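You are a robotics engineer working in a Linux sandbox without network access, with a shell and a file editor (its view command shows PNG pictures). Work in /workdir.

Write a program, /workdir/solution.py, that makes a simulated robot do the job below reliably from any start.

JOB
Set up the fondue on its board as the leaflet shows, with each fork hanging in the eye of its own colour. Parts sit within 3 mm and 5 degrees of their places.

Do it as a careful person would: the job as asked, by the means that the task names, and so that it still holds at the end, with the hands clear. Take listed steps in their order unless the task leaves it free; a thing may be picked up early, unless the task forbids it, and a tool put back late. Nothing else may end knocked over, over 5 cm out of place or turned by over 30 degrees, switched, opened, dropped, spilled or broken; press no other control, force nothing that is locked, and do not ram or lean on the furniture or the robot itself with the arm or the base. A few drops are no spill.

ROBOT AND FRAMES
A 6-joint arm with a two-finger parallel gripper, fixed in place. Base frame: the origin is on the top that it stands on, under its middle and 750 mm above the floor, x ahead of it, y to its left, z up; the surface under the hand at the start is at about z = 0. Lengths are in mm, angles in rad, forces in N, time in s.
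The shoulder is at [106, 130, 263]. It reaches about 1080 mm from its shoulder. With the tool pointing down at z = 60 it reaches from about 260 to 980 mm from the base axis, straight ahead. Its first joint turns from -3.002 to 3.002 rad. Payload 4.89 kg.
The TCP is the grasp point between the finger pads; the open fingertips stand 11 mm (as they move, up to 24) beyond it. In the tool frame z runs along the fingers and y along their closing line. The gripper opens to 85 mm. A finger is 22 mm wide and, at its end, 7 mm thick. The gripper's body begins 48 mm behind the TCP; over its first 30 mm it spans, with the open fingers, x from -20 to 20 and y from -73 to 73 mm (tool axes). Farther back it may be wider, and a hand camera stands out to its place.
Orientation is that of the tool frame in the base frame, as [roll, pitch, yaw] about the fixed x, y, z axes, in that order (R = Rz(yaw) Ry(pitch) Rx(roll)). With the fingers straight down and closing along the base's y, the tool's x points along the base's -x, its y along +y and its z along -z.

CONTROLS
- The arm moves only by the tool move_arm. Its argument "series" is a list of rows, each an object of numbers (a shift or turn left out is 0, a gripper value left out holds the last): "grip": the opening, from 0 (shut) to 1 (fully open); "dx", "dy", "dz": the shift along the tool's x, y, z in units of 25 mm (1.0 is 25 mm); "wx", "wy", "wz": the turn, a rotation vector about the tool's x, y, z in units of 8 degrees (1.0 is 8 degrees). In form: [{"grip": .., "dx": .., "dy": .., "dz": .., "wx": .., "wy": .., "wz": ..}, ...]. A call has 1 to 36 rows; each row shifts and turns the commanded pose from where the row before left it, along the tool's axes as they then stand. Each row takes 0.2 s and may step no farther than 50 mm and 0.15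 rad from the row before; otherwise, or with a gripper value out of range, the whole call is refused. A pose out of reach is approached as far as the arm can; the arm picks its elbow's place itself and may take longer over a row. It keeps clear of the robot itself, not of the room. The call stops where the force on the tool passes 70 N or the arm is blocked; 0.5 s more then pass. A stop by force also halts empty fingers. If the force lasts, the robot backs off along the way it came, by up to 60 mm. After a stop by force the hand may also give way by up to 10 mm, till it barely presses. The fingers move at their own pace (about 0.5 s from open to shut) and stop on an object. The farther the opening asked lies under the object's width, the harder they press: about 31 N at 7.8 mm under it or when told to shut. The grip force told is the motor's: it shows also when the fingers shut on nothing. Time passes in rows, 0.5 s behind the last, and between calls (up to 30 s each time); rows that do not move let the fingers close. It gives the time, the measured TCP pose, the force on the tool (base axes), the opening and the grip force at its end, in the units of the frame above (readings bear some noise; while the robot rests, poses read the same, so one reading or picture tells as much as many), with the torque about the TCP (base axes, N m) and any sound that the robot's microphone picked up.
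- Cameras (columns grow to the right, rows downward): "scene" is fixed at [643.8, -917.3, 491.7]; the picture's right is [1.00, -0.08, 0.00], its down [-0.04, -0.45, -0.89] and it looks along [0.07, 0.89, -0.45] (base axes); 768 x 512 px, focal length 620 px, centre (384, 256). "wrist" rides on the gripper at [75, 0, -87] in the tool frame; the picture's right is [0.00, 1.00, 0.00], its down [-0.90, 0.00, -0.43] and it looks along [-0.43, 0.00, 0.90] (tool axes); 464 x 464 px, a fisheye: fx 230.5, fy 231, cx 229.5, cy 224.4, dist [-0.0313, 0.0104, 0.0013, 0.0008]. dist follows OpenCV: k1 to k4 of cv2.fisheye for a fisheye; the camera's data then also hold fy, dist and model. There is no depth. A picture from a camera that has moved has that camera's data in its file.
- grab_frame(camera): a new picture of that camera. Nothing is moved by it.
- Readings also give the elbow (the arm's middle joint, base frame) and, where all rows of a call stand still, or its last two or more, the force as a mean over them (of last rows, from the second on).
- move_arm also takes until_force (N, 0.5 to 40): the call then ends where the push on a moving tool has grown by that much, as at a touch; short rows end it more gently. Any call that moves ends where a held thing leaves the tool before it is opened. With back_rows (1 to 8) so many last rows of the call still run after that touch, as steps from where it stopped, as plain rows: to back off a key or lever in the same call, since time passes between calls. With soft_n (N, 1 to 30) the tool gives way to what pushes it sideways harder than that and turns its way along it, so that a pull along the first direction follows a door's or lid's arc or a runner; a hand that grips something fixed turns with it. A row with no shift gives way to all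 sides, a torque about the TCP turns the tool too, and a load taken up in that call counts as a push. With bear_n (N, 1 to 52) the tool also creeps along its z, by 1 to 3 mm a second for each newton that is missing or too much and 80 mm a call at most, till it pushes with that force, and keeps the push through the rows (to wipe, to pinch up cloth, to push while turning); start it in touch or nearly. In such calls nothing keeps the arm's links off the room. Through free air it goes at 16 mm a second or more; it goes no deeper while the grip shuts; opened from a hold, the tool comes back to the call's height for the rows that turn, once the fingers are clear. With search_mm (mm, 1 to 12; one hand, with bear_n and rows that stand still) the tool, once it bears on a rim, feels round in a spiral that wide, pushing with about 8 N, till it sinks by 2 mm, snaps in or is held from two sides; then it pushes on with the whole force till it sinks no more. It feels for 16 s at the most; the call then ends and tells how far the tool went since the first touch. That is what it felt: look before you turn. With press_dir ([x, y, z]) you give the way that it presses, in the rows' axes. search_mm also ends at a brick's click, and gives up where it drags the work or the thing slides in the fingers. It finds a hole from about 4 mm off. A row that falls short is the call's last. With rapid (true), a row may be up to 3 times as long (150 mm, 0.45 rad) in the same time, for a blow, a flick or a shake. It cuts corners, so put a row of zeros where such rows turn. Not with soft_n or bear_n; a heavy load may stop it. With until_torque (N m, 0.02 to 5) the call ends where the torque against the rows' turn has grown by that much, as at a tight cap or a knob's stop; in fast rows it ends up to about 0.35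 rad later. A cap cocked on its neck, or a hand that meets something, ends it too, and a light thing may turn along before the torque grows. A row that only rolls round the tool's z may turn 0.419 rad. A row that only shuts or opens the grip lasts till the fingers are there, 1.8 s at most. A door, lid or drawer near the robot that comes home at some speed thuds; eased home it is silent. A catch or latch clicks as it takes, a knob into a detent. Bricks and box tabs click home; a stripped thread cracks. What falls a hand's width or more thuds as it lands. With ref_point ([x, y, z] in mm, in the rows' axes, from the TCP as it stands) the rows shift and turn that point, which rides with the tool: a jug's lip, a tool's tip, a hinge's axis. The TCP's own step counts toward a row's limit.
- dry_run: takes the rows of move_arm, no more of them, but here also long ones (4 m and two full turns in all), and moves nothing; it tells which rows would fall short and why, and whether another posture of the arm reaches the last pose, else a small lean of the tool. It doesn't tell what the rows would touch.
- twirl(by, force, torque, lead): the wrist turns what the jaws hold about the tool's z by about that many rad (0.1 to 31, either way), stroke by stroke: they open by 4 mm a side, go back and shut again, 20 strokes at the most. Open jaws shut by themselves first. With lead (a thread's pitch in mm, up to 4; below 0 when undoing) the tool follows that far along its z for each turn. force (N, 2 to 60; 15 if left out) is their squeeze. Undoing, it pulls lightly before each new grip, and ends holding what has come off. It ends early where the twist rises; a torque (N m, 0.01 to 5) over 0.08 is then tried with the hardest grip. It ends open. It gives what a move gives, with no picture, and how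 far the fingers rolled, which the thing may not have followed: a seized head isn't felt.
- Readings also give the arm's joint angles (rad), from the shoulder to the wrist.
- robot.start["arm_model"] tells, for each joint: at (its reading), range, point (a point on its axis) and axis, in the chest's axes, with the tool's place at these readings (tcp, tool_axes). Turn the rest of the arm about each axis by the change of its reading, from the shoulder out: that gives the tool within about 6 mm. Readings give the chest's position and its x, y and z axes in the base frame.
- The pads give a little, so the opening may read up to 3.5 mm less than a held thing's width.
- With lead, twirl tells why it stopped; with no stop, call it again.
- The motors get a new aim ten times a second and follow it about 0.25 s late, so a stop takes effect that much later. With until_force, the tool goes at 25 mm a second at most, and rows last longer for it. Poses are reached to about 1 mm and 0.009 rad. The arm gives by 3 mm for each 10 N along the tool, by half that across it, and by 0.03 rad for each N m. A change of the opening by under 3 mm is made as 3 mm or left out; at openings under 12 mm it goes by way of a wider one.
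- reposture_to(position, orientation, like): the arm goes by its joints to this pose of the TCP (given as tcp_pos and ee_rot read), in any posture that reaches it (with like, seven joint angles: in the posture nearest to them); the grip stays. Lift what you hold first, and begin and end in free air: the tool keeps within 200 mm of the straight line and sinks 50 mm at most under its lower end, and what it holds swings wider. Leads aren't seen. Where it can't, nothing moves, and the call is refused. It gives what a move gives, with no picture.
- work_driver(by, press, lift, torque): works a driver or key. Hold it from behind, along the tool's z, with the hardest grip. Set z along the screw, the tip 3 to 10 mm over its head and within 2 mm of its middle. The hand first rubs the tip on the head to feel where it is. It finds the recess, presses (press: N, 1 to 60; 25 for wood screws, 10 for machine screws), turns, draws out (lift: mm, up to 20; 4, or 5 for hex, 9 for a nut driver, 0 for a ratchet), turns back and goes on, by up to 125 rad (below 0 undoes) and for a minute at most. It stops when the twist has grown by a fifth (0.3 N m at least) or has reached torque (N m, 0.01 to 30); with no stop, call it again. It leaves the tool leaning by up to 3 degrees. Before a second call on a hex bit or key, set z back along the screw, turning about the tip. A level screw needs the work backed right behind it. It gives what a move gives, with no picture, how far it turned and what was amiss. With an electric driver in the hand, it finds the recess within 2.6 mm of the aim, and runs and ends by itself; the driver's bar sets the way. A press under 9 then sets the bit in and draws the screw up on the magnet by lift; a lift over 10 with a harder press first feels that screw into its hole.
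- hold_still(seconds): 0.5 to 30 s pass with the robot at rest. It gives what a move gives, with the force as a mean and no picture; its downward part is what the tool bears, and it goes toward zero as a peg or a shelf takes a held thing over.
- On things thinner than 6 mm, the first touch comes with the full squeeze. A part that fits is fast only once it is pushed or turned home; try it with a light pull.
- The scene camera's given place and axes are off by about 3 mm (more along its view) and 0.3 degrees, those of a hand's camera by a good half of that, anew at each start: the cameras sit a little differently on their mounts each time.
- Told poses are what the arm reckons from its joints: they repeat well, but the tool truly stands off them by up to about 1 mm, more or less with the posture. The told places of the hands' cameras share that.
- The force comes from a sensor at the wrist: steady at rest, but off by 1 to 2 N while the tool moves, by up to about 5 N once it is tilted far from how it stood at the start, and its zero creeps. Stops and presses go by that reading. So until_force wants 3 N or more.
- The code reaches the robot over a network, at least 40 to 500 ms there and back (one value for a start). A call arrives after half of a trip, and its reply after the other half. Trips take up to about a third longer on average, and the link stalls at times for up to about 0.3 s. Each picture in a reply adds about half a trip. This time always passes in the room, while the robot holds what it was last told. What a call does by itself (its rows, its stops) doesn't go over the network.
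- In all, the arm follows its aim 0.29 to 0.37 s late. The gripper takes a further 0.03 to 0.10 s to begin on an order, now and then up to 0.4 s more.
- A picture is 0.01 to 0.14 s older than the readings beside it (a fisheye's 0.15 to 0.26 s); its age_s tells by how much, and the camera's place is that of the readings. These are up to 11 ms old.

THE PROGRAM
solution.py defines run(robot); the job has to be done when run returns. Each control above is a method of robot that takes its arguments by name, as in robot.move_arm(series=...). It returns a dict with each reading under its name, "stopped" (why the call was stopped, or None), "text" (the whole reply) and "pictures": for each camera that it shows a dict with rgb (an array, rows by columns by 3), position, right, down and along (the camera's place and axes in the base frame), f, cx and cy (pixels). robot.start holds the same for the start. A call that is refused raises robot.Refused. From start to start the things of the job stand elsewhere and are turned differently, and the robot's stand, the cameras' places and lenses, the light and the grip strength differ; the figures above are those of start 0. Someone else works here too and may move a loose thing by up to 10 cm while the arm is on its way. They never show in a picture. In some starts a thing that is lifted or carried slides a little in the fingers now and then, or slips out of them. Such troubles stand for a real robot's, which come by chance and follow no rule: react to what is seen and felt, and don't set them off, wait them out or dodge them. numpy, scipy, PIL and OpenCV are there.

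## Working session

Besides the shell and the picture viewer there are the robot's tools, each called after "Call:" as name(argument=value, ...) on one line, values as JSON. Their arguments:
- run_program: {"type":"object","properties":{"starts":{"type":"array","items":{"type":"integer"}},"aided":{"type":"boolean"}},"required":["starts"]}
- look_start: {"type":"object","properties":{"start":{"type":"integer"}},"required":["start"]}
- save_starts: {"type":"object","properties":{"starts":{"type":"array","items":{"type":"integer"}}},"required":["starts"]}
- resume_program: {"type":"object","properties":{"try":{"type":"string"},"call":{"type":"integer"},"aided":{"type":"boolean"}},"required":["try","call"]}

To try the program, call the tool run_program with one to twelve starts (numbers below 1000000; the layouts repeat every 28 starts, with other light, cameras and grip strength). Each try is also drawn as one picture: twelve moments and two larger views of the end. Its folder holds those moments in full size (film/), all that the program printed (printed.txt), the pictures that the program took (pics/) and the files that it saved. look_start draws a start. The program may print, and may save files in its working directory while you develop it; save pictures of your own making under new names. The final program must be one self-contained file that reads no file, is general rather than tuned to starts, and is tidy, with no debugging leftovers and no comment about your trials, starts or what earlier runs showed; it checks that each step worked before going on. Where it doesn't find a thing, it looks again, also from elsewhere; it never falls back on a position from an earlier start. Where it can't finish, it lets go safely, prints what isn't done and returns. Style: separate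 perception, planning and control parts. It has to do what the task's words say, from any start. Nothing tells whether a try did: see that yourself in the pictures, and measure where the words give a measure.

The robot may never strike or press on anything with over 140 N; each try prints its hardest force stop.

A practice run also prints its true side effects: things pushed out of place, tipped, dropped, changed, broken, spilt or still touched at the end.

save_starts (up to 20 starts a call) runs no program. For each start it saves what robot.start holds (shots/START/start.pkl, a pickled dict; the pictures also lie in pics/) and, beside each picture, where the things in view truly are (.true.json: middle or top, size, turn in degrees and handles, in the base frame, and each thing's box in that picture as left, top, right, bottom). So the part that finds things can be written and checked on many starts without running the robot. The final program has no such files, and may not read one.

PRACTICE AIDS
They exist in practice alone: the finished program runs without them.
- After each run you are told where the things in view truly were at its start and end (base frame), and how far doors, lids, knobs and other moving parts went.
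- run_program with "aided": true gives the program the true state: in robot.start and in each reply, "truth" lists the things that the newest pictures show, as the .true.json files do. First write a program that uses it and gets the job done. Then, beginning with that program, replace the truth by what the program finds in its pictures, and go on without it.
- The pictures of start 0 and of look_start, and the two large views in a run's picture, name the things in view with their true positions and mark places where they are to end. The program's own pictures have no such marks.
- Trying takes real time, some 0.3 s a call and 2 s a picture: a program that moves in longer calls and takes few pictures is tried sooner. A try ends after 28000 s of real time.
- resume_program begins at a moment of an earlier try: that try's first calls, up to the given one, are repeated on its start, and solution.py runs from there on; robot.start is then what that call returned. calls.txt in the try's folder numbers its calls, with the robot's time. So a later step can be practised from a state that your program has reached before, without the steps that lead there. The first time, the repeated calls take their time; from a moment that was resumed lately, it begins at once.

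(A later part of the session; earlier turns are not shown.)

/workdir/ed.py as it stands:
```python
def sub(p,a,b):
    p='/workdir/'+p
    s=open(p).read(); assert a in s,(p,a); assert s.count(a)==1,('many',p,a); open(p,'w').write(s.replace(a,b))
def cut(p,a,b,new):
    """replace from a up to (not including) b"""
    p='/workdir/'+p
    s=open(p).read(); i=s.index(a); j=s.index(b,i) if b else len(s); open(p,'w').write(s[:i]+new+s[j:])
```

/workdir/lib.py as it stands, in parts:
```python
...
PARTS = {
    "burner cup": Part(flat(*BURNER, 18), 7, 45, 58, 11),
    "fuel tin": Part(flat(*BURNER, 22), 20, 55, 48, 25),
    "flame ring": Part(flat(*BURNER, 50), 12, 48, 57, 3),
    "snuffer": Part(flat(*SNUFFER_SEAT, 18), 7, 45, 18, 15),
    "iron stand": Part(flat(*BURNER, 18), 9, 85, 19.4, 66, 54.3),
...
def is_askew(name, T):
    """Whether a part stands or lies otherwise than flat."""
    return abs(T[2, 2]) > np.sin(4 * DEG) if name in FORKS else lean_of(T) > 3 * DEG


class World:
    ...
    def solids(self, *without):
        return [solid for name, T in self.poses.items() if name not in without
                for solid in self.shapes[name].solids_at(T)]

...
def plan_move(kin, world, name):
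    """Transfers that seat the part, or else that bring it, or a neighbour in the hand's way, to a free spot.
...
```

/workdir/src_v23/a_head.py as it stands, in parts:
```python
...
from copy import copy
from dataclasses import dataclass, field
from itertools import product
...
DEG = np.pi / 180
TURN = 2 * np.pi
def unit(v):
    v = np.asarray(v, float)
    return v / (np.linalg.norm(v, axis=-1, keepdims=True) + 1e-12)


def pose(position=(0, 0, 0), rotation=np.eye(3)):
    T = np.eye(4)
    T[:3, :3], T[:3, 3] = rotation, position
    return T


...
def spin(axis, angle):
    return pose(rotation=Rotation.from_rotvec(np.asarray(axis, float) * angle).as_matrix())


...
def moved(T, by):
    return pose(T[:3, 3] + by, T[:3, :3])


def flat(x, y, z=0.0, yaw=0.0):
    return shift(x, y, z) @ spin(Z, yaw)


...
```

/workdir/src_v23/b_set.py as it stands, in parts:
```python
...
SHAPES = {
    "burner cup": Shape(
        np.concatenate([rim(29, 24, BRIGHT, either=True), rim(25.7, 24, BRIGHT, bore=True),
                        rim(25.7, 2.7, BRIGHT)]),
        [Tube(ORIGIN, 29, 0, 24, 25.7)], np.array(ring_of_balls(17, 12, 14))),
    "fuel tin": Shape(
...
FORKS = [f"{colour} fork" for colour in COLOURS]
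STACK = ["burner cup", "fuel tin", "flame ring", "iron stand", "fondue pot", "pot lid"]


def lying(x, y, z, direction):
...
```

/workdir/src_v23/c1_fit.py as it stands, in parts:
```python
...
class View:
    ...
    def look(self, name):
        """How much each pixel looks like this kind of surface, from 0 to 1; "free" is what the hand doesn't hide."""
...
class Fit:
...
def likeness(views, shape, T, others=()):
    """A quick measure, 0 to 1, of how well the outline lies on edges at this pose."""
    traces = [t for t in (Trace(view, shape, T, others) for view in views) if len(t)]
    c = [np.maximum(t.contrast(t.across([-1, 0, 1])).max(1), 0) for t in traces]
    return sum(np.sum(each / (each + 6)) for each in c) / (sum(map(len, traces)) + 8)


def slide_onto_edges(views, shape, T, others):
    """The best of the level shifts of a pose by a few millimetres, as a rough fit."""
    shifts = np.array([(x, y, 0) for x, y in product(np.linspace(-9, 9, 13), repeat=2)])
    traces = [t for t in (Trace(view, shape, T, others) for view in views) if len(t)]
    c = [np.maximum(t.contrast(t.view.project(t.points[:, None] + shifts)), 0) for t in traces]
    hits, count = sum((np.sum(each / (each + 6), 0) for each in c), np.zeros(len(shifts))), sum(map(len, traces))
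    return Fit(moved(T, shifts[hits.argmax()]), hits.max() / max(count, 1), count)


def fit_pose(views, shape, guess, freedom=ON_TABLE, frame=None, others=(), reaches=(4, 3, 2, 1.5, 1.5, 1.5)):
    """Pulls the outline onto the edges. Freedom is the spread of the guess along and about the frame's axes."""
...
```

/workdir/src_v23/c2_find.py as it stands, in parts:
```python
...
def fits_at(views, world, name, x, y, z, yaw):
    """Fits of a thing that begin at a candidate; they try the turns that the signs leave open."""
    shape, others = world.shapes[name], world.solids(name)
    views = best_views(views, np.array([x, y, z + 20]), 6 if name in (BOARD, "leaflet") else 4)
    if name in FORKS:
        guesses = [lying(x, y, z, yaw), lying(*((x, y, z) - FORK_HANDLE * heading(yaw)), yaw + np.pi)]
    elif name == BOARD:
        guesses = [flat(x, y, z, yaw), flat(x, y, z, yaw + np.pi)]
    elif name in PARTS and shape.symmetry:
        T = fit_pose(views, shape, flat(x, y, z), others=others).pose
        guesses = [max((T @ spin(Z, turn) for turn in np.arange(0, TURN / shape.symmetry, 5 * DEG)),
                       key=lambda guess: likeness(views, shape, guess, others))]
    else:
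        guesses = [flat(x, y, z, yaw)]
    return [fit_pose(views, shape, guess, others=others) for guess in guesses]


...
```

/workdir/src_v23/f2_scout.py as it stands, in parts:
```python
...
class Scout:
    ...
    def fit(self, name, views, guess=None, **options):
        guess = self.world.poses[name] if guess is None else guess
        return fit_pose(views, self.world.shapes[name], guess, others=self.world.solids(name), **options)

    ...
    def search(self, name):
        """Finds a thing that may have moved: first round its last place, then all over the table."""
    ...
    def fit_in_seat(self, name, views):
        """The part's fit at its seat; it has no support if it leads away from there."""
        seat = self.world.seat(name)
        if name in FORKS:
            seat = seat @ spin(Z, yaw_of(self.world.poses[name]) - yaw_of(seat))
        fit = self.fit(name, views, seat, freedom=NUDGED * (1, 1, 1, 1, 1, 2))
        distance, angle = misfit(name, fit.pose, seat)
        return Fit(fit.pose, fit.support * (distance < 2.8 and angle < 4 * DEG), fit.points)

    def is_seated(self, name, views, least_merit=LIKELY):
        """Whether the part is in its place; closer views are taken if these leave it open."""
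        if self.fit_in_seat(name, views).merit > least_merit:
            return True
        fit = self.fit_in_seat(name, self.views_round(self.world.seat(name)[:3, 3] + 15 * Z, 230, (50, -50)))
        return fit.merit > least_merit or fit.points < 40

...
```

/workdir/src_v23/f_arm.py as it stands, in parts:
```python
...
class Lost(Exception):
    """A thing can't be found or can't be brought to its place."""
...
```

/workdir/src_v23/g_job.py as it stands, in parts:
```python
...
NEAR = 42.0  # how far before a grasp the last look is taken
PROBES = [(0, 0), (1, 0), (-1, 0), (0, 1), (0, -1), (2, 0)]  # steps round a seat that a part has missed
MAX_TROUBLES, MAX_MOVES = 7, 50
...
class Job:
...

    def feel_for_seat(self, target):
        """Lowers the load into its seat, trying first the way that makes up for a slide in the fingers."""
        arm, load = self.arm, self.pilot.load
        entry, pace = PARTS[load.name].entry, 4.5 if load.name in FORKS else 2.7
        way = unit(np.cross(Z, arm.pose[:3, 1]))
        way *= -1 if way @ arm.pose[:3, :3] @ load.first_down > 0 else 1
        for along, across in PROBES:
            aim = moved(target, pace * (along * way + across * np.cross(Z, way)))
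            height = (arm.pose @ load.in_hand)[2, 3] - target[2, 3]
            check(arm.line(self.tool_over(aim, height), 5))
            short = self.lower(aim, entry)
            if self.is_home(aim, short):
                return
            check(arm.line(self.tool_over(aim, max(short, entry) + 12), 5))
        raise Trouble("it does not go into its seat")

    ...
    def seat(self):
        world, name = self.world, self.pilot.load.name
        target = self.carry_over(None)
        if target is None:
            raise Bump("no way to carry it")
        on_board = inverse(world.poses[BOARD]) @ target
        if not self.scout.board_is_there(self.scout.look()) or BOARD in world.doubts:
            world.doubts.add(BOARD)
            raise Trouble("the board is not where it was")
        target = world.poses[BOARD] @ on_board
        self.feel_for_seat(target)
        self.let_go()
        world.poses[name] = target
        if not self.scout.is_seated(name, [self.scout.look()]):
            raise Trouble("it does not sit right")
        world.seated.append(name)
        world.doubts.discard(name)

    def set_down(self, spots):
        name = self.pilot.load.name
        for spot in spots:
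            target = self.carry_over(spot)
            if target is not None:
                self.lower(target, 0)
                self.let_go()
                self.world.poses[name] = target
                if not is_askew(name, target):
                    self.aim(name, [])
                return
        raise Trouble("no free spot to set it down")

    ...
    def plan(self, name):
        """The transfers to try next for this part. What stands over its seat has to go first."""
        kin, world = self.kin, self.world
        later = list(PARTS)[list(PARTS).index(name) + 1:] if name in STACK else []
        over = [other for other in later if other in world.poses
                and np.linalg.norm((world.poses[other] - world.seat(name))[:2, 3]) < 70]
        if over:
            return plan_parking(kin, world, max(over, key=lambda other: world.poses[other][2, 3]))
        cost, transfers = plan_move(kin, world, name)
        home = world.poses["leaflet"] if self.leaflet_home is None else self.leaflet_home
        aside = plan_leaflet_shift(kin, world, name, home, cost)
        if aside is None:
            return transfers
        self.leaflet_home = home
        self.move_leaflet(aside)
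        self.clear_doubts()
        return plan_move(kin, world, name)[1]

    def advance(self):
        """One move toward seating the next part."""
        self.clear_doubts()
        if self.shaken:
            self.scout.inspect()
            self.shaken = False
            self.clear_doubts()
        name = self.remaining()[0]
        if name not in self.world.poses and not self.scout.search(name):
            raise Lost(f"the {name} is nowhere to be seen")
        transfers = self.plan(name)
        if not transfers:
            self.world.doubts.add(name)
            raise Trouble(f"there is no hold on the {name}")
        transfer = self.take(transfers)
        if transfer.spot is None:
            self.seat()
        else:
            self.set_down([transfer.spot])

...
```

```bash
cd /workdir; cat src/e2_grasp.py; cat dev.py; cat ov.py
```

```text
# ======================================================================================
# Planning: holds and transfers
# ======================================================================================

PAD_HALF_WIDTH, BACK_OFF, LIFT = 11.0, 85.0, 30.0
DETOUR_PRICE = 1.5


@dataclass
class Hold:
    tool: np.ndarray  # the tool's pose in the part's frame
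    width: float  # of what the fingers close on
    play: float  # how much wider than that they open
    cost: float
    seats: bool = True  # False if it only serves to bring the part to a free spot
    tip_up: np.ndarray = field(default_factory=ORIGIN.copy)  # undoes how the part tips as the fingers close on it
    release: np.ndarray = field(default_factory=ORIGIN.copy)  # how the part is tilted when it is let go

    @property
    def entry(self):
        """The tool's pose in the part's frame before the fingers close."""
        return self.tip_up @ self.tool


def pad_corners(width):
    return np.array([(x * PAD_HALF_WIDTH, y * (width / 2 + 7), fingertip(width)) for x in (-1, 1) for y in (-1, 1)])


def pinch(width, lean):
    """The pose of a tool whose pads reach down to z = 0 and close on the z axis."""
    T = hand_down(0, lean) @ shift(0.7 * PAD_HALF_WIDTH * np.clip(lean / (30 * DEG), -1, 1), 0, -fingertip(width))
    return moved(T, -Z * carry(T, pad_corners(width))[:, 2].min())


def far_cup_holds():
    """At the end of the arm's reach, slanted fingers take the cup by its near wall and tip it up."""
    pivot = shift(27.3, 0, 18.5)
    return [Hold(flat(25.8, 0, 13.8, side * 90 * DEG) @ pinch(6, 0), 6, 17, 1 + 0.05 * slant,
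                 tip_up=pivot @ spin(Y, slant * DEG) @ inverse(pivot) @ shift(0.5, 0, -1.8))
            for side in (-1, 1) for slant in (15, 22, 28, 33, 38)]


def fork_holds():
    """To be hung, a fork is held from behind, with its tines before the camera. To be laid elsewhere, any way."""
    def hold(ahead, depth, yaw, lean, width, cost, seats):
        tool = inverse(lying(0, 0, 0, 0)) @ flat(ahead, 0, -depth, yaw) @ pinch(width, lean * DEG)
        return Hold(tool, width, 29 - width, cost, seats)

    found = [hold(-20, depth, np.pi, lean, 14, 0.03 * abs(lean - 42) + 0.2 * (9 - depth), True)
             for lean in (25, 35, 45) for depth in (9, 4.5)]
    places = (-18, 14, 0), (30, 3.5, 0.5), (-55, 14, 2.5), (70, 3.5, 3)
    sides = (0, 0), (np.pi, 1.5)
    return found + [hold(ahead, 4.5, yaw, lean, width, cost + extra, False)
                    for (ahead, width, cost), (yaw, extra), lean in product(places, sides, (0, 15, 25, 35, 45))]


def righting_holds(name):
    """A toppled part is swung up about the fingers' closing line, and drops onto its foot from a small tilt.

    A part that lies upside down is first put on its side."""
    radius, width, height = PARTS[name].radius, TOPPLING[name].width, TOPPLING[name].height
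    swings = [*product((30, 45, 60, 75), (0,) if radius else (0, 15, 30)), *product((120, 135, 150), (90,))]
    return [Hold(shift(x, 0, height) @ spin(X, -lean * DEG) @ hand_down(side * 90 * DEG)
                 @ shift(z=reach - fingertip(width)), width, 24, 0.03 * tilt + 0.15 * (9 - reach), False,
                 release=tilted(name, tilt))
            for (lean, tilt), x, side, reach in product(swings, {radius, -radius}, (-1, 1), (9, 4, -1))]


def holds(name, T):
    part = PARTS[name]
    if name in FORKS:
        return fork_holds()
    if is_toppled(name, T):
        return righting_holds(name)
    if not part.radius:
        found = [Hold(shift(z=part.height) @ pinch(part.width, lean * DEG), part.width, 22, 0.04 * abs(lean))
                 for lean in (0, 15, -15, 25, -25, 32, 38, 45)]
        return found + far_cup_holds() if name == "burner cup" else found
    if SHAPES[name].symmetry == 3:
        places = [(0.0, angle) for angle in (0, 30, 60)]
    else:
        places = [(0.8 * abs(np.sin(angle * DEG)), angle) for angle in range(60, 301, 30)]
    return [Hold(spin(Z, angle * DEG) @ flat(part.radius, 0, part.height, side * 90 * DEG)
                 @ pinch(part.width, lean * DEG), part.width, 28, cost + 0.06 * abs(lean))
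            for cost, angle in places for side in (-1, 1) for lean in (0, 15, -15)]


def like_poses(name, T, on_table=False):
    """The poses in which the part looks the same as at T, or, on the table, takes up the same room."""
    symmetry = SHAPES[name].symmetry
    count = 60 if name in FORKS or not symmetry or (on_table and symmetry > 1) else symmetry
    return np.array([T @ spin(Z, k * TURN / count) for k in range(count)])


def stance_costs(clearance, tools, hold, rise):
    """For each tool pose, the posture and what it costs to come and go along the tool's axis and from above."""
    kin, above = clearance.kin, tools.copy()
    above[:, 2, 3] += rise
    stations = [tools, tools @ shift(z=-BACK_OFF / 2), tools @ shift(z=-BACK_OFF), (tools + above) / 2, above]
    q = np.array([kin.solve(T) for T in stations])
    slack = kin.slack(q).min(0)
    corners = np.vstack([pad_corners(hold.width), pad_corners(hold.width + hold.play)])
    lowest = (tools[:, 2, :3] @ corners.T).min(1) + tools[:, 2, 3]
    usable = (slack > JOINT_SLACK) & (lowest > 1) & (np.nan_to_num(np.abs(q - q[0])).max((0, 2)) < 1.0)
    spare = np.full(len(tools), -1.0)
    if usable.any():
        spare[usable] = clearance(q[:, usable].reshape(-1, 6), hold.width + hold.play).reshape(len(q), -1).min(0)
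    cost = 2.0 * ramp(spare, 12, 0) + 1.5 * ramp(slack, 0.3, 0) + 0.1 * np.abs(q[0, :, 5])
    return q[0], np.where(spare >= 0, cost, np.inf)


@dataclass
class Transfer:
    cost: float
    name: str
    hold: Hold
    source: np.ndarray
    spot: np.ndarray | None  # a free spot on the table, or None for the part's seat


def target_costs(kin, world, name, hold, spot):
    """The poses in which the part can be let go in its seat or at a spot, with the arm's postures and their costs."""
    place = world.seat(name) if spot is None else spot
    targets = like_poses(name, place, spot is not None) @ hold.release
    clearance = Clearance(kin, world.with_poses({name: place}).solids(), grasping=True)
    puts = targets @ hold.tool
    q, cost = stance_costs(clearance, puts, hold, PARTS[name].hover if spot is None else LIFT)
    return targets, q, cost + 6 * np.abs(puts[:, 2, 1])


class Transfers:
    """The ways to take a part from where it is and to put it elsewhere."""

    def __init__(self, kin, world, name, seating_only=False):
        self.kin, self.world, self.name = kin, world, name
        self.sources, self.takes = like_poses(name, world.poses[name]), []
        clearance = Clearance(kin, world.solids(), grasping=True)
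        for hold in holds(name, world.poses[name]):
            if hold.seats or not seating_only:
                q, cost = stance_costs(clearance, self.sources @ hold.entry, hold, LIFT)
                if np.isfinite(cost).any():
                    self.takes.append((hold, q, hold.cost + cost + 6 * np.abs((self.sources @ hold.tool)[:, 2, 1])))

    def to(self, spot):
        """Transfers to a spot on the table, or to the part's seat (None); the best come first."""
        found = []
        for hold, q_take, take_cost in self.takes:
            if hold.seats or spot is not None:
                _, q_put, put_cost = target_costs(self.kin, self.world, self.name, hold, spot)
                travel = np.nan_to_num(np.abs(q_take[:, None] - q_put)).max(-1)
                best = (take_cost[:, None] + put_cost + 0.15 * travel).min(1)
                found += [Transfer(best[i], self.name, hold, self.sources[i], spot)
                          for i in np.argsort(best)[:3] if np.isfinite(best[i])]
        return sorted(found, key=lambda transfer: transfer.cost)


def plan_targets(kin, world, name, hold, spot, q_now):
    """The poses in which a part that is in the hand can be seated or set down; the best come first."""
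    targets, q, cost = target_costs(kin, world, name, hold, spot)
    cost = cost + 0.15 * np.nan_to_num(np.abs(q - q_now)).max(-1)
    return [targets[i] for i in np.argsort(cost) if np.isfinite(cost[i])]


def free_spots(world, name, count=10):
    """Poses on the table, within easy reach, where the part would be well clear of everything else."""
    balls, solids = SHAPES[name].balls, world.solids(name) + world.hazards(name) + ROBOT_PLATE
    spots = []
    for x, y in lattice(range(100, 900, 25), range(-700, 500, 25)):
        if 330 < np.hypot(x, y) < 800:
            if name in FORKS:
                spots += [lying(x, y, FORK_RADIUS, np.arctan2(y, x) + a * DEG) for a in (0, 45, -45, 90)]
            else:
                spots.append(flat(x, y, 0, yaw_of(world.poses[name])))
    centres = np.array([carry(T, balls[:, :3]) for T in spots])
    room = nearest(solids, centres) - balls[:, 3]
    room = np.minimum(room, world.depth_on_table(centres) - balls[:, 3] + 25).min(1)
    merit = np.minimum(room, 70) - 0.05 * np.linalg.norm(centres.mean(1) - world.poses[name][:3, 3], axis=1)
    chosen = []
    for i in np.argsort(-merit):
        if room[i] > 24 and len(chosen) < count and all(np.abs(centres[i] - centres[k]).max() > 70 for k in chosen):
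            chosen.append(i)
    return [spots[i] for i in chosen]


def price(transfers):
    return transfers[0].cost if transfers else np.inf


def plan_parking(kin, world, name):
    """Transfers that bring the part to a free spot."""
    return min(map(Transfers(kin, world, name).to, free_spots(world, name)), key=price, default=[])


def plan_clearing(kin, world, name):
    """Transfers that bring a neighbour out of the hand's way to the part, and the price of that detour."""
    loose = sorted((other for other in PARTS if other in world.poses and other not in (name, *world.seated)),
                   key=lambda other: np.linalg.norm((world.poses[other] - world.poses[name])[:3, 3]))[:2]
    for blockers in (loose[:1], loose[1:], loose):
        cleared = world.with_poses(dict.fromkeys(blockers))
        if blockers and Transfers(kin, cleared, name).takes:
            neighbour = Transfers(kin, world, blockers[0])
            for spot in free_spots(world, blockers[0]):
                aside = neighbour.to(spot)
                after = aside and Transfers(kin, cleared.with_poses({blockers[0]: spot}), name).takes
                if after:
                    least = min(cost.min() for _, _, cost in after)
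                    return 2 * DETOUR_PRICE * len(blockers) + price(aside) + least, aside
    return np.inf, []


def plan_move(kin, world, name):
    """Transfers that seat the part, or else that bring it, or a neighbour in the hand's way, to a free spot.

    Gives them with the price of all that it takes to seat the part."""
    ways = Transfers(kin, world, name)
    best = [] if is_askew(name, world.poses[name]) else ways.to(None)
    best_price = price(best)
    if best_price < DETOUR_PRICE + 2:
        return best_price, best
    for rank, spot in enumerate(free_spots(world, name, 50)):
        if rank >= 10 and best_price < (DETOUR_PRICE + 3 if name in FORKS else np.inf):
            break
        first = ways.to(spot)
        if DETOUR_PRICE + price(first) < best_price:
            second = Transfers(kin, world.with_poses({name: spot}), name, seating_only=True).to(None)
            if DETOUR_PRICE + price(first) + price(second) < best_price:
                best, best_price = first, DETOUR_PRICE + price(first) + price(second)
    return (best_price, best) if best else plan_clearing(kin, world, name)


LEAFLET_GRIPS = [LEAFLET_FACE @ shift(0, 140, -2) @ spin(X, 90 * DEG) @ spin(Z, turn) for turn in (0, np.pi)]


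def plan_leaflet_shift(kin, world, name, home, present_price):
    """A pose of the leaflet near its home that lets the outstretched arm get at the part, if that is worth it."""
    if present_price < 5:
        return None
    free_price = plan_move(kin, world.with_poses({"leaflet": None}), name)[0]
    if not free_price + 2 < present_price:
        return None
    others = world.solids("leaflet") + ROBOT_PLATE
    foot = at_height(lattice(range(-210, 211, 30), (-96, 0, 96)), 10)
    best, best_price = None, present_price - 1
    for back, turn in ((25, 0), (15, -8), (15, 8), (20, -13), (20, 13), (30, -18), (30, 18)):
        T = home @ flat(0, back, 0, turn * DEG)
        if best_price > free_price + 0.05 * abs(turn) and nearest(others, carry(T, foot)).min() > 15:
            shifted_price = plan_move(kin, world.with_poses({"leaflet": T}), name)[0] + 0.05 * abs(turn)
            if shifted_price < best_price:
                best, best_price = T, shifted_price
    return best


import pickle, time, traceback
np.set_printoptions(precision=2, suppress=True, linewidth=170)
LOG, EVENTS, JOB, SENDS = [], [], [], []
def dev_look(self):
    self.rest(0.5)
    reply = self.robot.grab_frame(camera="wrist"); picture = reply["pictures"]["wrist"]
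    j = JOB[0] if JOB else None; ld = j and j.pilot.load
    LOG.append(dict(pic=picture, tool=self.pose, gap=self.gap, mount=self.mount.copy(), clock=self.reading['clock'], truth=reply.get('truth'), force=self.force,
                    world=dict(j.world.poses) if j else None, held=ld and ld.name, in_hand=ld and ld.in_hand, seated=j and list(j.world.seated)))
    v = View(picture, self.pose, self.gap, self.mount); v.index = len(LOG) - 1
    return v
Arm.look = dev_look
def dev_save(extra=None): pickle.dump((LOG, extra), open('views.pkl', 'wb')); open('events.txt', 'w').write('\n'.join(EVENTS) + '\n'); open('sends.txt', 'w').write('\n'.join(SENDS) + '\n')
def ev(text): EVENTS.append(f"{len(LOG)-1} {JOB[0].arm.reading['clock']:.0f}s {text}" if JOB else text)
def truth_poses(things):
    out = {}; forks = iter(('green', 'red', 'blue', 'yellow'))
    for t in things:
        n, c, y = t['name'], np.array(t['centre'], float), t['yaw'] * DEG
        if n == 'fondue fork':
            d = y + 90 * DEG; p = c - 22 * heading(d); out[next(forks) + ' fork'] = lying(p[0], p[1], 20, d)
        elif n == 'fondue pot':
            p = c - 30.5 * heading(y - 90 * DEG); out[n] = flat(p[0], p[1], 0, y - 90 * DEG)
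        else: out[n] = flat(c[0], c[1], 0, y)
    return out
def truth_world(things):
    w = World(); P = truth_poses(things); w.eye_colours = ['red', 'yellow', 'green', 'blue']
    w.shapes[BOARD] = board_shape(w.eye_colours); w.poses = P; w.place_fork_rest()
    w.outline_table()
    return w
MID={'burner cup':(0,0,12),'fuel tin':(0,0,20),'flame ring':(0,0,8),'snuffer':(0,0,15.5),'iron stand':(0,0,43),'fondue pot':(30.5,0,36),'pot lid':(0,0,19.5),**{f:(0,0,-22) for f in FORKS},BOARD:(0,0,67.5),'leaflet':(0,0,133)}
def versus(name,T,truth=None):
    m=carry(T,MID[name]); c=[t for t in (truth or (LOG and LOG[-1]['truth']) or []) if t['name']==('fondue fork' if name in FORKS else name)]
    if not c: return ''
    t=min(c,key=lambda t:np.linalg.norm(np.array(t['centre'])-m))
    e=np.array(t['centre'])-m
    return f" err {e[0]:.1f},{e[1]:.1f},{e[2]:.1f} tilt {t['tilt']}"
def short(x):
    if isinstance(x,str): return x
    if isinstance(x,(bool,np.bool_)): return str(bool(x))
    if isinstance(x,float): return f'{x:.1f}'
    if isinstance(x,Fit): return f'{x.support:.2f}/{x.points}'
    if isinstance(x,Transfer): return f'{x.name} cost {x.cost:.1f} lean {np.arccos(min(1,-(x.source@x.hold.entry)[2,2]))/DEG:.0f} w {x.hold.width} '+('seat' if x.spot is None else f'spot {x.spot[:2,3]}')
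    return ''
def traced(cls,fn):
    f=getattr(cls,fn)
    def g(self,*a,**k):
        j=JOB[0] if JOB else None; ld=j and j.pilot.load; before=ld and ld.in_hand; t0=time.process_time()
        r=f(self,*a,**k)
        if not j: return r
        n=a[0] if a and isinstance(a[0],str) else ld.name if ld else None
        if fn=='board_is_there': n=BOARD
        T=r.pose if isinstance(r,Fit) else j.world.poses.get(n)
        extra=''
        if fn=='fit_in_seat' and r.merit>0.45: return r
        if fn=='board_is_there': extra=' %.2f/%d'%pooled_support(a[0],j.world,[BOARD,*j.world.seated])
        dt=time.process_time()-t0
        ev(f"{fn} {n or ''} {short(r)}{extra}{versus(n,T) if T is not None else ''}"+(f' cpu {dt:.0f}' if dt>8 else ''))
        return r
    setattr(cls,fn,g)
for fn in ('approach','lower','is_home','recover','move_leaflet'): traced(Job,fn)
for fn in ('identify','measure','search','board_is_there','fit_in_seat','inspect'): traced(Scout,fn)
_can=Arm.can_follow
def dev_can(self,poses):
    r=_can(self,poses)
    if not r: ev('DRY RUN refused')
    return r
Arm.can_follow=dev_can
_route=Pilot.route
def dev_route(self,*a):
    r=_route(self,*a)
    if r is None: ev('no route')
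    return r
Pilot.route=dev_route
_send=Arm.send
def dev_send(self,rows,**o):
    want=self.pose
    for w in rows: want=want@step(np.array([w.get(k,0) for k in ('dx','dy','dz','wx','wy','wz')])*np.r_[[25]*3,[8*DEG]*3])
    r=_send(self,rows,**o); d=difference(want,self.pose)
    SENDS.append(f"{len(LOG)-1} {self.reading['clock']:.1f} n{len(rows)} p{self.pose[:3,3].round(1)} off{(self.pose-want)[:3,3].round(1)} {np.linalg.norm(d[3:])/DEG:.1f} f{self.force.round(1)} t{self.reading['wrist_torque']} gap {self.gap} {self.reading['finger_force']} {r or ''}")
    if r and 'until_force' not in o or r and 'left' in r: ev(f'STOP {r} at {self.pose[:3,3]} f {self.force}')
    return r
Arm.send=dev_send
NOTES=[]
def note(t):
    j=JOB[0]; text=f"{(j.remaining()+['end'])[0]}: {str(t)[:60]}"; ev('TROUBLE '+text+f' doubts {j.world.doubts}'); NOTES.append(f'{len(LOG)-1} {text}')
def _tinit(self,*a): Exception.__init__(self,*a); JOB and note(self)
Trouble.__init__=_tinit
_give=Job.give_up
def dev_give(self): print(traceback.format_exc()[-700:]); _give(self)
Job.give_up=dev_give
_look=Scout.look
def dev_slook(self):
    b=set(self.world.doubts); v=_look(self)
    for n in self.world.doubts-b: ev('DOUBT '+n+versus(n,self.world.poses[n])); NOTES.append(f'{len(LOG)-1} ?{n}')
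    return v
Scout.look=dev_slook
_home=Job.is_home
def dev_home(self,target,short):
    r=_home(self,target,short)
    if not r or short>4 and self.pilot.load.name not in FORKS: NOTES.append(f'{len(LOG)-1} {self.pilot.load.name} short {short:.0f} {r}')
    return r
Job.is_home=dev_home
_init=Job.__init__
def dev_init(self,robot): _init(self,robot); JOB.append(self)
Job.__init__=dev_init
_run=run
def run(robot):
    try: _run(robot)
    except Exception: print(traceback.format_exc()[-900:])
    finally: dev_save(); print(' | '.join(NOTES)[:900])
from lib import *
from mont import montage
EC=['red','yellow','green','blue']
def views(d):
    L,extra=pickle.load(open(f'/workdir/runs/{d}/views.pkl','rb'))
    return L,[View(l['pic'],l['tool'],l['gap'],L[-1]['mount'].copy()) for l in L]
def overlay(v,items,centre=None,half=110,scale=3):
    """items: (shape,T,others)"""
    tr=[Trace(v,*it) for it in items]
    if centre is None: c=(tr[0].pixels.max(0)+tr[0].pixels.min(0))/2 if len(tr[0]) else np.array([230,230])
    else: c=v.project(np.array(centre,float))
    x0,y0=np.clip(c-half,0,464-2*half).astype(int)
    im=cv2.resize(np.ascontiguousarray(v.rgb[y0:y0+2*half,x0:x0+2*half,::-1]).astype(np.uint8),None,fx=scale,fy=scale,interpolation=cv2.INTER_CUBIC)
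    for t,col in zip(tr,[(255,0,255),(255,255,0),(0,255,0),(0,0,255)]*4):
        for p in t.pixels:
            q=(p-(x0,y0)+0.5)*scale-0.5; cv2.circle(im,(int(q[0]*16),int(q[1]*16)),16,col,-1,cv2.LINE_AA,4)
    return im
def world_of(l):
    w=World(); w.eye_colours=EC; w.shapes[BOARD]=board_shape(EC); w.poses=dict(l['world']); return w
if __name__=='__main__':
    import sys
    L,V=views(sys.argv[1]); ims=[]; lab=[]
    half=int(sys.argv[2]); scale=500/(2*half)
    for a in sys.argv[3:]:
        i=int(a.split(':')[0]); nxt=L[min(i+1,len(L)-1)]; w=world_of(nxt); l=L[i]
        n=[k for k in w.poses if a.split(':')[1] in k][0] if ':' in a else l['held']
        T=l['tool']@nxt['in_hand'] if l['held']==n and nxt['held']==n else w.poses[n]
        w.poses[n]=T
        ims.append(overlay(V[i],[(w.shapes[n],T,w.solids(n)),(w.shapes[BOARD],w.poses[BOARD],w.solids(BOARD))],half=half,scale=scale)); lab.append(a)
    cv2.imwrite('v/a.png',montage(ims,3,1.0,lab))
```

```bash
cd /workdir; cat > e8.py <<'EOF'
from ed import *
sub('src/a_head.py','from dataclasses import dataclass, field','from dataclasses import dataclass, field, replace')
sub('src/c1_fit.py','def slide_onto_edges(','''def turn_scores(views, shape, T, others):
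    """Turns of a part about its axis, and how well its rods (legs or handle) lie on edges at each."""
    rods, period = replace(shape, outline=shape.outline[shape.outline["girth"] != 0]), TURN / shape.symmetry
    turns = np.arange(-period / 2, period / 2, 2.5 * DEG)
    return turns, np.array([likeness(views, rods, T @ spin(Z, turn), others) for turn in turns])


def is_turned(views, shape, T, others):
    """Whether a part's rods show clearly better at another turn than near this one."""
    turns, scores = turn_scores(views, shape, T, others)
    return scores.max() > max(0.3, 1.4 * scores[np.abs(turns) < 5.5 * DEG].max())


def slide_onto_edges(''')
sub('src/c2_find.py','''    elif name in PARTS and shape.symmetry:
        T = fit_pose(views, shape, flat(x, y, z), others=others).pose
        guesses = [max((T @ spin(Z, turn) for turn in np.arange(0, TURN / shape.symmetry, 5 * DEG)),
                       key=lambda guess: likeness(views, shape, guess, others))]
''','''    elif name in KEYED:
        T = fit_pose(views, shape, flat(x, y, z), others=others).pose
        turns, scores = turn_scores(views, shape, T, others)
        guesses = [T @ spin(Z, turns[scores.argmax()])]
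''')
sub('src/b_set.py','''STACK = ["burner cup", "fuel tin", "flame ring", "iron stand", "fondue pot", "pot lid"]
''','''STACK = ["burner cup", "fuel tin", "flame ring", "iron stand", "fondue pot", "pot lid"]
KEYED = ["iron stand", "fondue pot"]  # parts whose turn matters; held by the wall, they may turn in the fingers
''')
sub('src/f2_scout.py','''        return Fit(fit.pose, fit.support * (distance < 2.8 and angle < 4 * DEG), fit.points)
''','''        turned = name in KEYED and is_turned(views, SHAPES[name], seat, self.world.solids(name))
        return Fit(fit.pose, fit.support * (distance < 2.8 and angle < 4 * DEG and not turned), fit.points)
''')
sub('src/f2_scout.py','''        """Whether the part is in its place; closer views are taken if these leave it open."""
        if self.fit_in_seat(name, views).merit > least_merit:
''','''        """Whether the part is in its place; closer views from the sides are taken if these leave it open."""
        if views and self.fit_in_seat(name, views).merit > least_merit:
''')
sub('src/g_job.py','''        if not self.scout.is_seated(name, [self.scout.look()]):
''','''        view = self.scout.look()  # from above, the stand's ring hides its legs
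        if not self.scout.is_seated(name, [] if name == "iron stand" else [view]):
''')
sub('src/g_job.py','''                if not is_askew(name, target):
                    self.aim(name, [])
''','''                if name not in KEYED and not is_askew(name, target):
                    self.aim(name, [])
''')
cut('src/g_job.py','    def feel_for_seat(','            height = (arm.pose','''    def probes(self, target):
        """Poses at and round a seat; those that make up for a slide in the fingers come first."""
        arm, load = self.arm, self.pilot.load
        pace, way = 4.5 if load.name in FORKS else 2.7, unit(np.cross(Z, arm.pose[:3, 1]))
        way *= -1 if way @ arm.pose[:3, :3] @ load.first_down > 0 else 1
        turned = [target @ spin(Z, turn * DEG) for turn in (4.5, -4.5) if load.name == "iron stand"]
        shifted = [moved(target, pace * (along * way + across * np.cross(Z, way))) for along, across in PROBES]
        return [target, *turned, *shifted]

    def feel_for_seat(self, target):
        """Lowers the load into its seat."""
        arm, load = self.arm, self.pilot.load
        entry = PARTS[load.name].entry
        for aim in self.probes(target):
''')
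sub('src/g_job.py','PROBES = [(0, 0), (1, 0),','PROBES = [(1, 0),')
sub('src/g_job.py','''        if name not in self.world.poses and not self.scout.search(name):
            raise Lost(f"the {name} is nowhere to be seen")
''','')
sub('src/g_job.py','''        cost, transfers = plan_move(kin, world, name)
''','''        if name not in world.poses and not self.scout.search(name):
            raise Lost(f"the {name} is nowhere to be seen")
        cost, transfers = plan_move(kin, world, name)
''')
EOF
python e8.py; sh mk.sh; python lint.py; cat src/f_arm.py; cat src/e_route.py
```

```text
unused run 2258


# ======================================================================================
# Control
# ======================================================================================

class Trouble(Exception):
    """A step did not go as planned."""


class Bump(Trouble):
    """The arm met something, or did not get where it was sent."""


class Lost(Exception):
    """A thing can't be found or can't be brought to its place."""


class Arm:
    """Moves the tool along poses and keeps the newest readings."""
    FULL_GAP, MAX_ROWS = 85.0, 36

    def __init__(self, robot):
        self.robot, self.reading = robot, robot.start
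        self.mount = np.eye(4)

    @property
    def pose(self):
        return pose(self.reading["tcp_pos"], Rotation.from_euler("xyz", self.reading["ee_rot"]).as_matrix())

    @property
    def joints(self):
        return np.delete(np.array(self.reading["joint angles"], float), 2)

    @property
    def gap(self):
        return float(self.reading["finger_gap"])

    @property
    def force(self):
        return np.array(self.reading.get("mean force", self.reading["contact_force"]), float)

    @staticmethod
    def row(A, B):
        d = difference(A, B)
        return dict(zip(("dx", "dy", "dz", "wx", "wy", "wz"), map(float, np.r_[d[:3] / 25, d[3:] / (8 * DEG)])))

    def send(self, rows, **options):
        try:
            self.reading = self.robot.move_arm(series=rows, **options)
        except self.robot.Refused as refusal:
            return f"the move was refused: {refusal}"
        return self.reading["stopped"]

    def follow(self, path, stride=42.0, gap=None, **options):
        """Runs through a dense list of poses, easing in and out. Gives the reason if the call was stopped."""
        steps = np.diff(path[:, :3, 3], axis=0)
        shifts = np.linalg.norm(steps, axis=1)
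        bends = np.r_[0, np.linalg.norm(np.diff(unit(steps), axis=0), axis=1)] * (shifts > 2)
        turns = Rotation.from_matrix(path[:-1, :3, :3].transpose(0, 2, 1) @ path[1:, :3, :3]).magnitude()
        marks = np.r_[0, np.cumsum(np.maximum(shifts, turns * 330) / stride + bends + 1e-9)]
        count = int(marks[-1] + 2.2) if marks[-1] > 0.25 else 1
        paces = np.minimum(np.minimum(np.arange(count) + 0.7, count - 0.3 - np.arange(count)) / 2, 1)
        stops = []
        for at in np.interp(np.cumsum(paces) / paces.sum() * marks[-1], marks, np.arange(len(path))):
            i = min(int(at), len(path) - 2)
            stops.append(path[i] @ step(difference(path[i], path[i + 1]) * (at - i)))
        for first in range(0, count, self.MAX_ROWS):
            poses = [self.pose] + stops[first:first + self.MAX_ROWS]
            if np.linalg.norm(poses[1][:3, 3] - poses[0][:3, 3]) > 49 or \
                    np.linalg.norm(difference(*poses[:2])[3:]) > 0.148:
                return "the arm is off its path"
            rows = [self.row(A, B) for A, B in zip(poses, poses[1:])]
            if gap is not None:
                rows[0]["grip"] = gap / self.FULL_GAP
            stopped = self.send(rows, **options)
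            if stopped:
                return stopped
        if np.linalg.norm(self.pose[:3, 3] - path[-1][:3, 3]) > 12:
            return "the arm fell short"
        return None

    def line(self, target, stride=25.0, **options):
        return self.follow(straight(self.pose, target), stride, **options)

    def settle(self, target, point=(0, 0, 0), within=0.35):
        """Small corrections till this point of the tool is over its place at target."""
        for _ in range(3):
            if np.linalg.norm((carry(self.pose, point) - carry(target, point))[:2]) < within:
                break
            stopped = self.send([self.row(self.pose, target), {"dx": 0.0}])
            if stopped:
                return stopped
        return None

    def grip(self, gap):
        self.send([{"grip": gap / self.FULL_GAP}, {"dx": 0.0}, {"dx": 0.0}])

    def rest(self, seconds=0.6):
        self.reading = self.robot.hold_still(seconds=seconds)

    def can_follow(self, poses):
        poses = [self.pose, *poses]
        try:
            reply = self.robot.dry_run(series=[self.row(A, B) for A, B in zip(poses, poses[1:])])
        except self.robot.Refused:
            return False
        return not reply.get("would fall short")

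    def look(self):
        """A picture from the hand's camera, taken once the arm has come to rest."""
        self.rest(0.5)
        picture = self.robot.grab_frame(camera="wrist")["pictures"]["wrist"]
        return View(picture, self.pose, self.gap, self.mount)


def check(stopped):
    if stopped and "left the tool" in stopped:
        raise Trouble("it slipped out of the fingers")
    if stopped:
        raise Bump(stopped)


@dataclass
class Load:
    name: str
    hold: Hold
    in_hand: np.ndarray  # the part's pose in the tool frame
    first_down: np.ndarray  # which way was down in the tool frame when it was taken


class Pilot:
    """Takes the hand and its load along planned routes."""
    SAG = 14.0  # room that is kept under a load, since it may slide

    def __init__(self, robot, world):
        self.arm, self.kin, self.world = Arm(robot), Kinematics(robot.start), world
        self.load = None

    def clearance(self):
        held = self.load and self.load.name
        return Clearance(self.kin, self.world.solids(held) + self.world.hazards(held))

    def route(self, target, gap):
        goal, load, balls, upright = self.kin.solve(target)[0], self.load, None, None
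        if self.kin.slack(goal) < JOINT_SLACK / 2:
            return None
        if load:
            own = SHAPES[load.name].balls
            balls = np.column_stack([carry(load.in_hand, own[:, :3]), own[:, 3]])
            if load.name not in FORKS and load.hold.seats:
                upright = load.in_hand[:3, 2]
                balls = np.vstack([balls, balls - self.SAG * np.r_[upright, 0]])
        path = plan_route(self.clearance(), self.arm.joints, goal, gap, balls, upright)
        if path is None and load:
            path = plan_route(self.clearance(), self.arm.joints, goal, gap, balls, upright, widening=0.03)
        return None if path is None else self.kin.forward(path)

    def go(self, target, gap=None, then=()):
        """Goes to target, if there is a way there and on through the poses that are to follow."""
        path = self.route(target, self.arm.gap if gap is None else max(gap, self.arm.gap))
        if path is None:
            return False
        if not self.arm.can_follow([*path[np.linspace(0, len(path) - 1, min(len(path), 30)).astype(int)][1:], *then]):
            return False
        check(self.arm.follow(path, 32 if self.load else 42, gap))
        return True

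    def rise_to(self, height):
        """Takes the hand straight up, as far as it gets without touching anything."""
        if self.arm.pose[2, 3] < height:
            self.arm.line(moved(self.arm.pose, (height - self.arm.pose[2, 3]) * Z), 5, until_force=12)

    def is_free(self, target, gap):
        q = self.kin.solve(target)
        return self.kin.slack(q)[0] > JOINT_SLACK and self.clearance()(q, gap)[0] > 5


# ======================================================================================
# Planning: routes
# ======================================================================================

JOINT_SLACK, MAX_LEGS = 0.04, 6000


def between(corners, pace=0.04):
    """Postures along the straight lines in joint space through these corners."""
    legs = [np.linspace(a, b, int(np.abs(b - a).max() / pace) + 2)[1:] for a, b in zip(corners, corners[1:])]
    return np.vstack([corners[0], *legs])


def straight(A, B, pace=4.0):
    """Poses along the straight line from A to B."""
    d = difference(A, B)
    count = int(max(np.linalg.norm(d[:3]), 300 * np.linalg.norm(d[3:])) / pace) + 2
    return np.array([A @ step(d * t) for t in np.linspace(0, 1, count)])


def waypoints(kin, start, goal, upright):
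    """Postures over and round the direct way from start to goal."""
    tools = []
    for share in np.linspace(0, 1, 5):
        q = start + share * (goal - start)
        T = kin.forward(q)[0]
        if upright is not None:
            T = pose(T[:3, 3], swing(T[:3, :3] @ upright, Z)[:3, :3] @ T[:3, :3])
        out = unit((T[:3, 3] - kin.base) * (1, 1, 0))
        heights = [T[2, 3]] + [z for z in (110, 160, 220, 290, 360, 440) if z > T[2, 3] + 20]
        draws = [d * out for d in (0, -60, 60, -150, 150)]
        if share in (0, 1):
            draws += [-30 * out, 30 * out, 70 * np.cross(Z, out), 70 * np.cross(out, Z)]
        tools += [moved(T, (z - T[2, 3]) * Z + draw) for z in heights for draw in draws]
        if upright is None:
            tools.append(kin.forward(np.r_[q[0], 0.1, 1.65, 1.75, np.pi / 2, q[5]])[0])
    q = kin.solve(np.array(tools))
    return q[kin.slack(q) > JOINT_SLACK]


def plan_route(clearance, start, goal, gap, load=None, upright=None, widening=0.15):
    """Postures from start to goal that keep clear of everything, or None.

    Upright is a direction in the tool frame that has to keep pointing up."""
    kin, ends = clearance.kin, np.array([start, goal])
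    end_places, end_spare = kin.forward(ends)[:, :3, 3], clearance(ends, gap, load) - 1

    def penalties(q):
        """At its ends a route may be as tight as they are; from there it has to widen, by so much per mm."""
        tools = kin.forward(q)
        eased = (end_spare + widening * np.linalg.norm(tools[:, None, :3, 3] - end_places, axis=-1)).min(1)
        spare = clearance(q, gap, load)
        fine = spare > np.minimum(eased, 1) - 2
        if upright is not None:
            fine &= tools[:, 2, :3] @ upright > min(np.cos(15 * DEG), kin.forward(start)[0, 2, :3] @ upright - 0.03)
        return np.where(fine, 2 * np.maximum(np.minimum(eased, 18) - spare, 0) ** 2, np.inf)

    nodes = waypoints(kin, start, goal, upright)
    nodes = np.vstack([ends, nodes[np.isfinite(penalties(nodes))]]) if len(nodes) else ends
    places = kin.forward(nodes)[:, :3, 3]
    costs = 30 + np.linalg.norm(places[:, None] - places, axis=-1) + 60 * np.abs(nodes[:, None] - nodes).max(-1)
    checked = set()
    while len(checked) < MAX_LEGS:
        total, before = dijkstra(costs, indices=0, return_predecessors=True)
        if np.isinf(total[1]):
            break
        stops = [1]
        while stops[0]:
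            stops.insert(0, before[stops[0]])
        fresh = [leg for leg in zip(stops, stops[1:]) if leg not in checked]
        if not fresh:
            return between(nodes[stops])
        for a, b in fresh:
            farthest = np.linalg.norm(places[[a, b], :2], axis=1).max()
            costs[a, b] += penalties(between(nodes[[a, b]], 22 / max(farthest, 500))).max()
        checked.update(fresh)
    return None


CAMERA_IN_TOOL = pose((75, 0, -87)) @ spin(Y, -25.4 * DEG)


def looking_at(target, distance, yaw, slant):
    """The tool pose whose camera looks at target, toward yaw and slanted this much from straight down."""
    camera = moved(hand_down(yaw, -slant), target) @ shift(z=-distance)
    return camera @ inverse(CAMERA_IN_TOOL)
```

```bash
cd /workdir; ls runs | tr '\n' ' '; du -sh runs; df -h /workdir | tail -1; cat ev.sh; sh ev.sh 023_start105 0 200 | cut -c1-150 | tail -75
```

```text
002_start1 004_start10 005_start10 006_start10 007_start11 007_start2 008_start1 008_start12 008_start16 008_start21 008_start23 008_start25 008_start27 008_start9 009_start25 010_start25 011_start0 011_start19 011_start2 011_start22 011_start27 011_start6 012_start19 013_start28 013_start30 013_start53 014_start34 014_start44 014_start47 014_start55 015_start44 015_start47 015_start55 015_start56 016_start47 016_start57 016_start59 016_start60 016_start61 016_start63 016_start64 016_start65 017_start65 017_start66 017_start67 017_start68 017_start69 017_start70 017_start71 017_start72 018_start66 018_start73 018_start74 018_start76 018_start77 018_start78 018_start79 018_start80 018_start81 018_start82 019_start86 019_start89 019_start92 020_start89 020_start92 021_start89 021_start92 021_start95 022_start100 022_start103 022_start107 022_start109 022_start110 022_start111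 022_start113 022_start74 023_start100 023_start103 023_start105 023_start115 023_start116 023_start117 023_start119 023_start120 6.0G	runs
/dev/vda        252G  7.9G   74G  10% /
awk -v a=$2 -v b=$3 '$1>=a && $1<=b' runs/$1/events.txt | grep -v "fit fondue board" | cut -c1-110; echo
42 412s approach  fondue pot cost 1.0 lean 0 w 6 seat
43 413s measure fondue pot 0.85/142 err 0.2,0.6,0.2 tilt 0
44 417s measure fondue pot 0.84/283 err 0.1,0.4,0.3 tilt 0
45 433s board_is_there fondue board True 0.77/98 err 0.4,0.2,0.5 tilt 0
45 444s lower fondue pot 0.8 err -0.1,0.4,-1.2 tilt 0
45 444s is_home fondue pot True err -0.1,0.4,-1.2 tilt 0
46 452s approach  pot lid cost 0.9 lean 15 w 25.5 seat
47 453s measure pot lid 0.93/104 err 0.3,0.8,0.8 tilt 0
48 457s measure pot lid 0.94/206 err 0.4,0.8,0.8 tilt 0
49 472s board_is_there fondue board True 0.55/21 err 0.4,0.2,0.5 tilt 0
49 481s lower pot lid 1.3 err -0.7,0.7,-0.4 tilt 2
49 481s is_home pot lid True err -0.7,0.7,-0.4 tilt 2
50 492s approach  red fork cost 0.8 lean 15 w 14 spot [ 425. -350.]
51 493s measure red fork 0.66/96 err -0.8,0.8,-0.0 tilt 90
52 497s measure red fork 0.64/172 err -0.6,0.7,0.1 tilt 90
52 516s lower red fork -0.3 err -0.6,0.7,0.1 tilt 90
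53 520s measure red fork 0.63/110 err -0.1,0.6,0.0 tilt 90
53 528s approach  red fork cost 1.4 lean 45 w 14 seat
54 529s measure red fork 0.56/110 err -0.6,-1.5,0.0 tilt 90
55 533s measure red fork 0.52/220 err 0.3,-1.2,0.1 tilt 90
56 551s board_is_there fondue board True 0.91/229 err 0.4,0.2,0.5 tilt 0
56 563s lower red fork 0.0 err 1.1,0.3,-0.3 tilt 1
56 563s is_home red fork True err 1.1,0.3,-0.3 tilt 1
57 582s approach  yellow fork cost 2.0 lean 35 w 3.5 spot [ 375. -150.]
58 583s measure yellow fork 0.72/100 err 2.7,2.9,-0.0 tilt 90
59 587s measure yellow fork 0.64/198 err 2.6,2.5,-0.0 tilt 90
59 609s lower yellow fork -0.7 err 2.6,2.5,-0.0 tilt 90
60 614s measure yellow fork 0.58/112 err 0.8,4.7,0.0 tilt 90
60 622s approach  yellow fork cost 1.2 lean 45 w 14 seat
61 623s measure yellow fork 0.66/110 err 1.1,0.0,0.0 tilt 90
62 627s measure yellow fork 0.59/220 err 1.3,-0.0,0.1 tilt 90
63 649s board_is_there fondue board True 0.87/476 err 0.4,0.2,0.5 tilt 0
63 665s lower yellow fork 0.0 err 1.1,0.4,0.0 tilt 1
63 665s is_home yellow fork True err 1.1,0.4,0.0 tilt 1
64 677s approach  green fork cost 0.4 lean 15 w 14 spot [ 425. -350.]
65 678s measure green fork 0.77/96 err -0.4,0.2,-0.0 tilt 90
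66 682s measure green fork 0.65/172 err -0.5,-0.1,0.0 tilt 90
66 703s lower green fork -0.1 err -0.5,-0.1,0.0 tilt 90
67 708s measure green fork 0.58/110 err -0.6,-1.1,0.0 tilt 90
67 715s approach  green fork cost 1.4 lean 45 w 14 seat
68 716s measure green fork 0.47/110 err -1.6,-1.1,0.0 tilt 90
69 720s measure green fork 0.42/220 err -0.9,0.9,0.1 tilt 90
70 739s board_is_there fondue board True 0.86/568 err 0.4,0.2,0.5 tilt 0
70 754s lower green fork -0.6 err 0.3,-0.2,0.8 tilt 1
70 754s is_home green fork True err 0.3,-0.2,0.8 tilt 1
71 770s approach  blue fork cost 1.5 lean 35 w 14 spot [ 375. -100.]
72 771s measure blue fork 0.65/92 err -0.0,1.3,-0.0 tilt 90
73 775s measure blue fork 0.61/170 err -0.6,0.7,0.0 tilt 90
73 794s lower blue fork -0.0 err -0.6,0.7,0.0 tilt 90
74 799s measure blue fork 0.47/106 err -1.2,1.3,0.0 tilt 90
74 806s approach  blue fork cost 1.2 lean 45 w 14 seat
75 807s measure blue fork 0.44/110 err -0.7,0.2,0.0 tilt 90
76 812s measure blue fork 0.47/220 err -0.5,0.9,0.1 tilt 90
77 831s board_is_there fondue board True 0.80/530 err 0.4,0.2,0.5 tilt 0
77 846s lower blue fork 0.6 err 0.3,0.0,-0.2 tilt 0
77 846s is_home blue fork True err 0.3,0.0,-0.2 tilt 0
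81 869s board_is_there fondue board True 0.86/433 err 0.4,0.2,0.5 tilt 0
81 869s board_is_there fondue board True 0.69/782 err 0.4,0.2,0.5 tilt 0
81 869s board_is_there fondue board True 0.63/724 err 0.4,0.2,0.5 tilt 0
81 869s fit_in_seat burner cup 0.00/0 err -0.1,0.6,0.0 tilt 0
81 869s fit_in_seat fuel tin 0.00/0 err -0.1,0.6,0.0 tilt 0
81 869s fit_in_seat flame ring 0.00/0 err -0.0,0.6,0.0 tilt 0
81 869s fit_in_seat iron stand 0.13/93 err 0.6,1.2,0.0 tilt 0
81 869s fit_in_seat iron stand 0.13/93 err 0.6,1.2,0.0 tilt 0
83 882s fit_in_seat iron stand 0.14/61 err -0.9,2.1,0.0 tilt 0
83 882s fit_in_seat fondue pot 0.00/92 err 0.6,2.5,0.0 tilt 0
83 882s fit_in_seat fondue pot 0.00/92 err 0.6,2.5,0.0 tilt 0
85 893s fit_in_seat blue fork 0.46/206 err -0.5,-0.2,0.0 tilt 0
85 893s fit_in_seat blue fork 0.46/206 err -0.5,-0.2,0.0 tilt 0
85 893s inspect  
105 1013s identify iron stand False err -0.0,1.6,0.0 tilt 0 cpu 14
110 1071s search iron stand False err -0.0,1.6,0.0 tilt 0 cpu 78
125 1162s identify iron stand False cpu 13
130 1222s search iron stand False cpu 47
```

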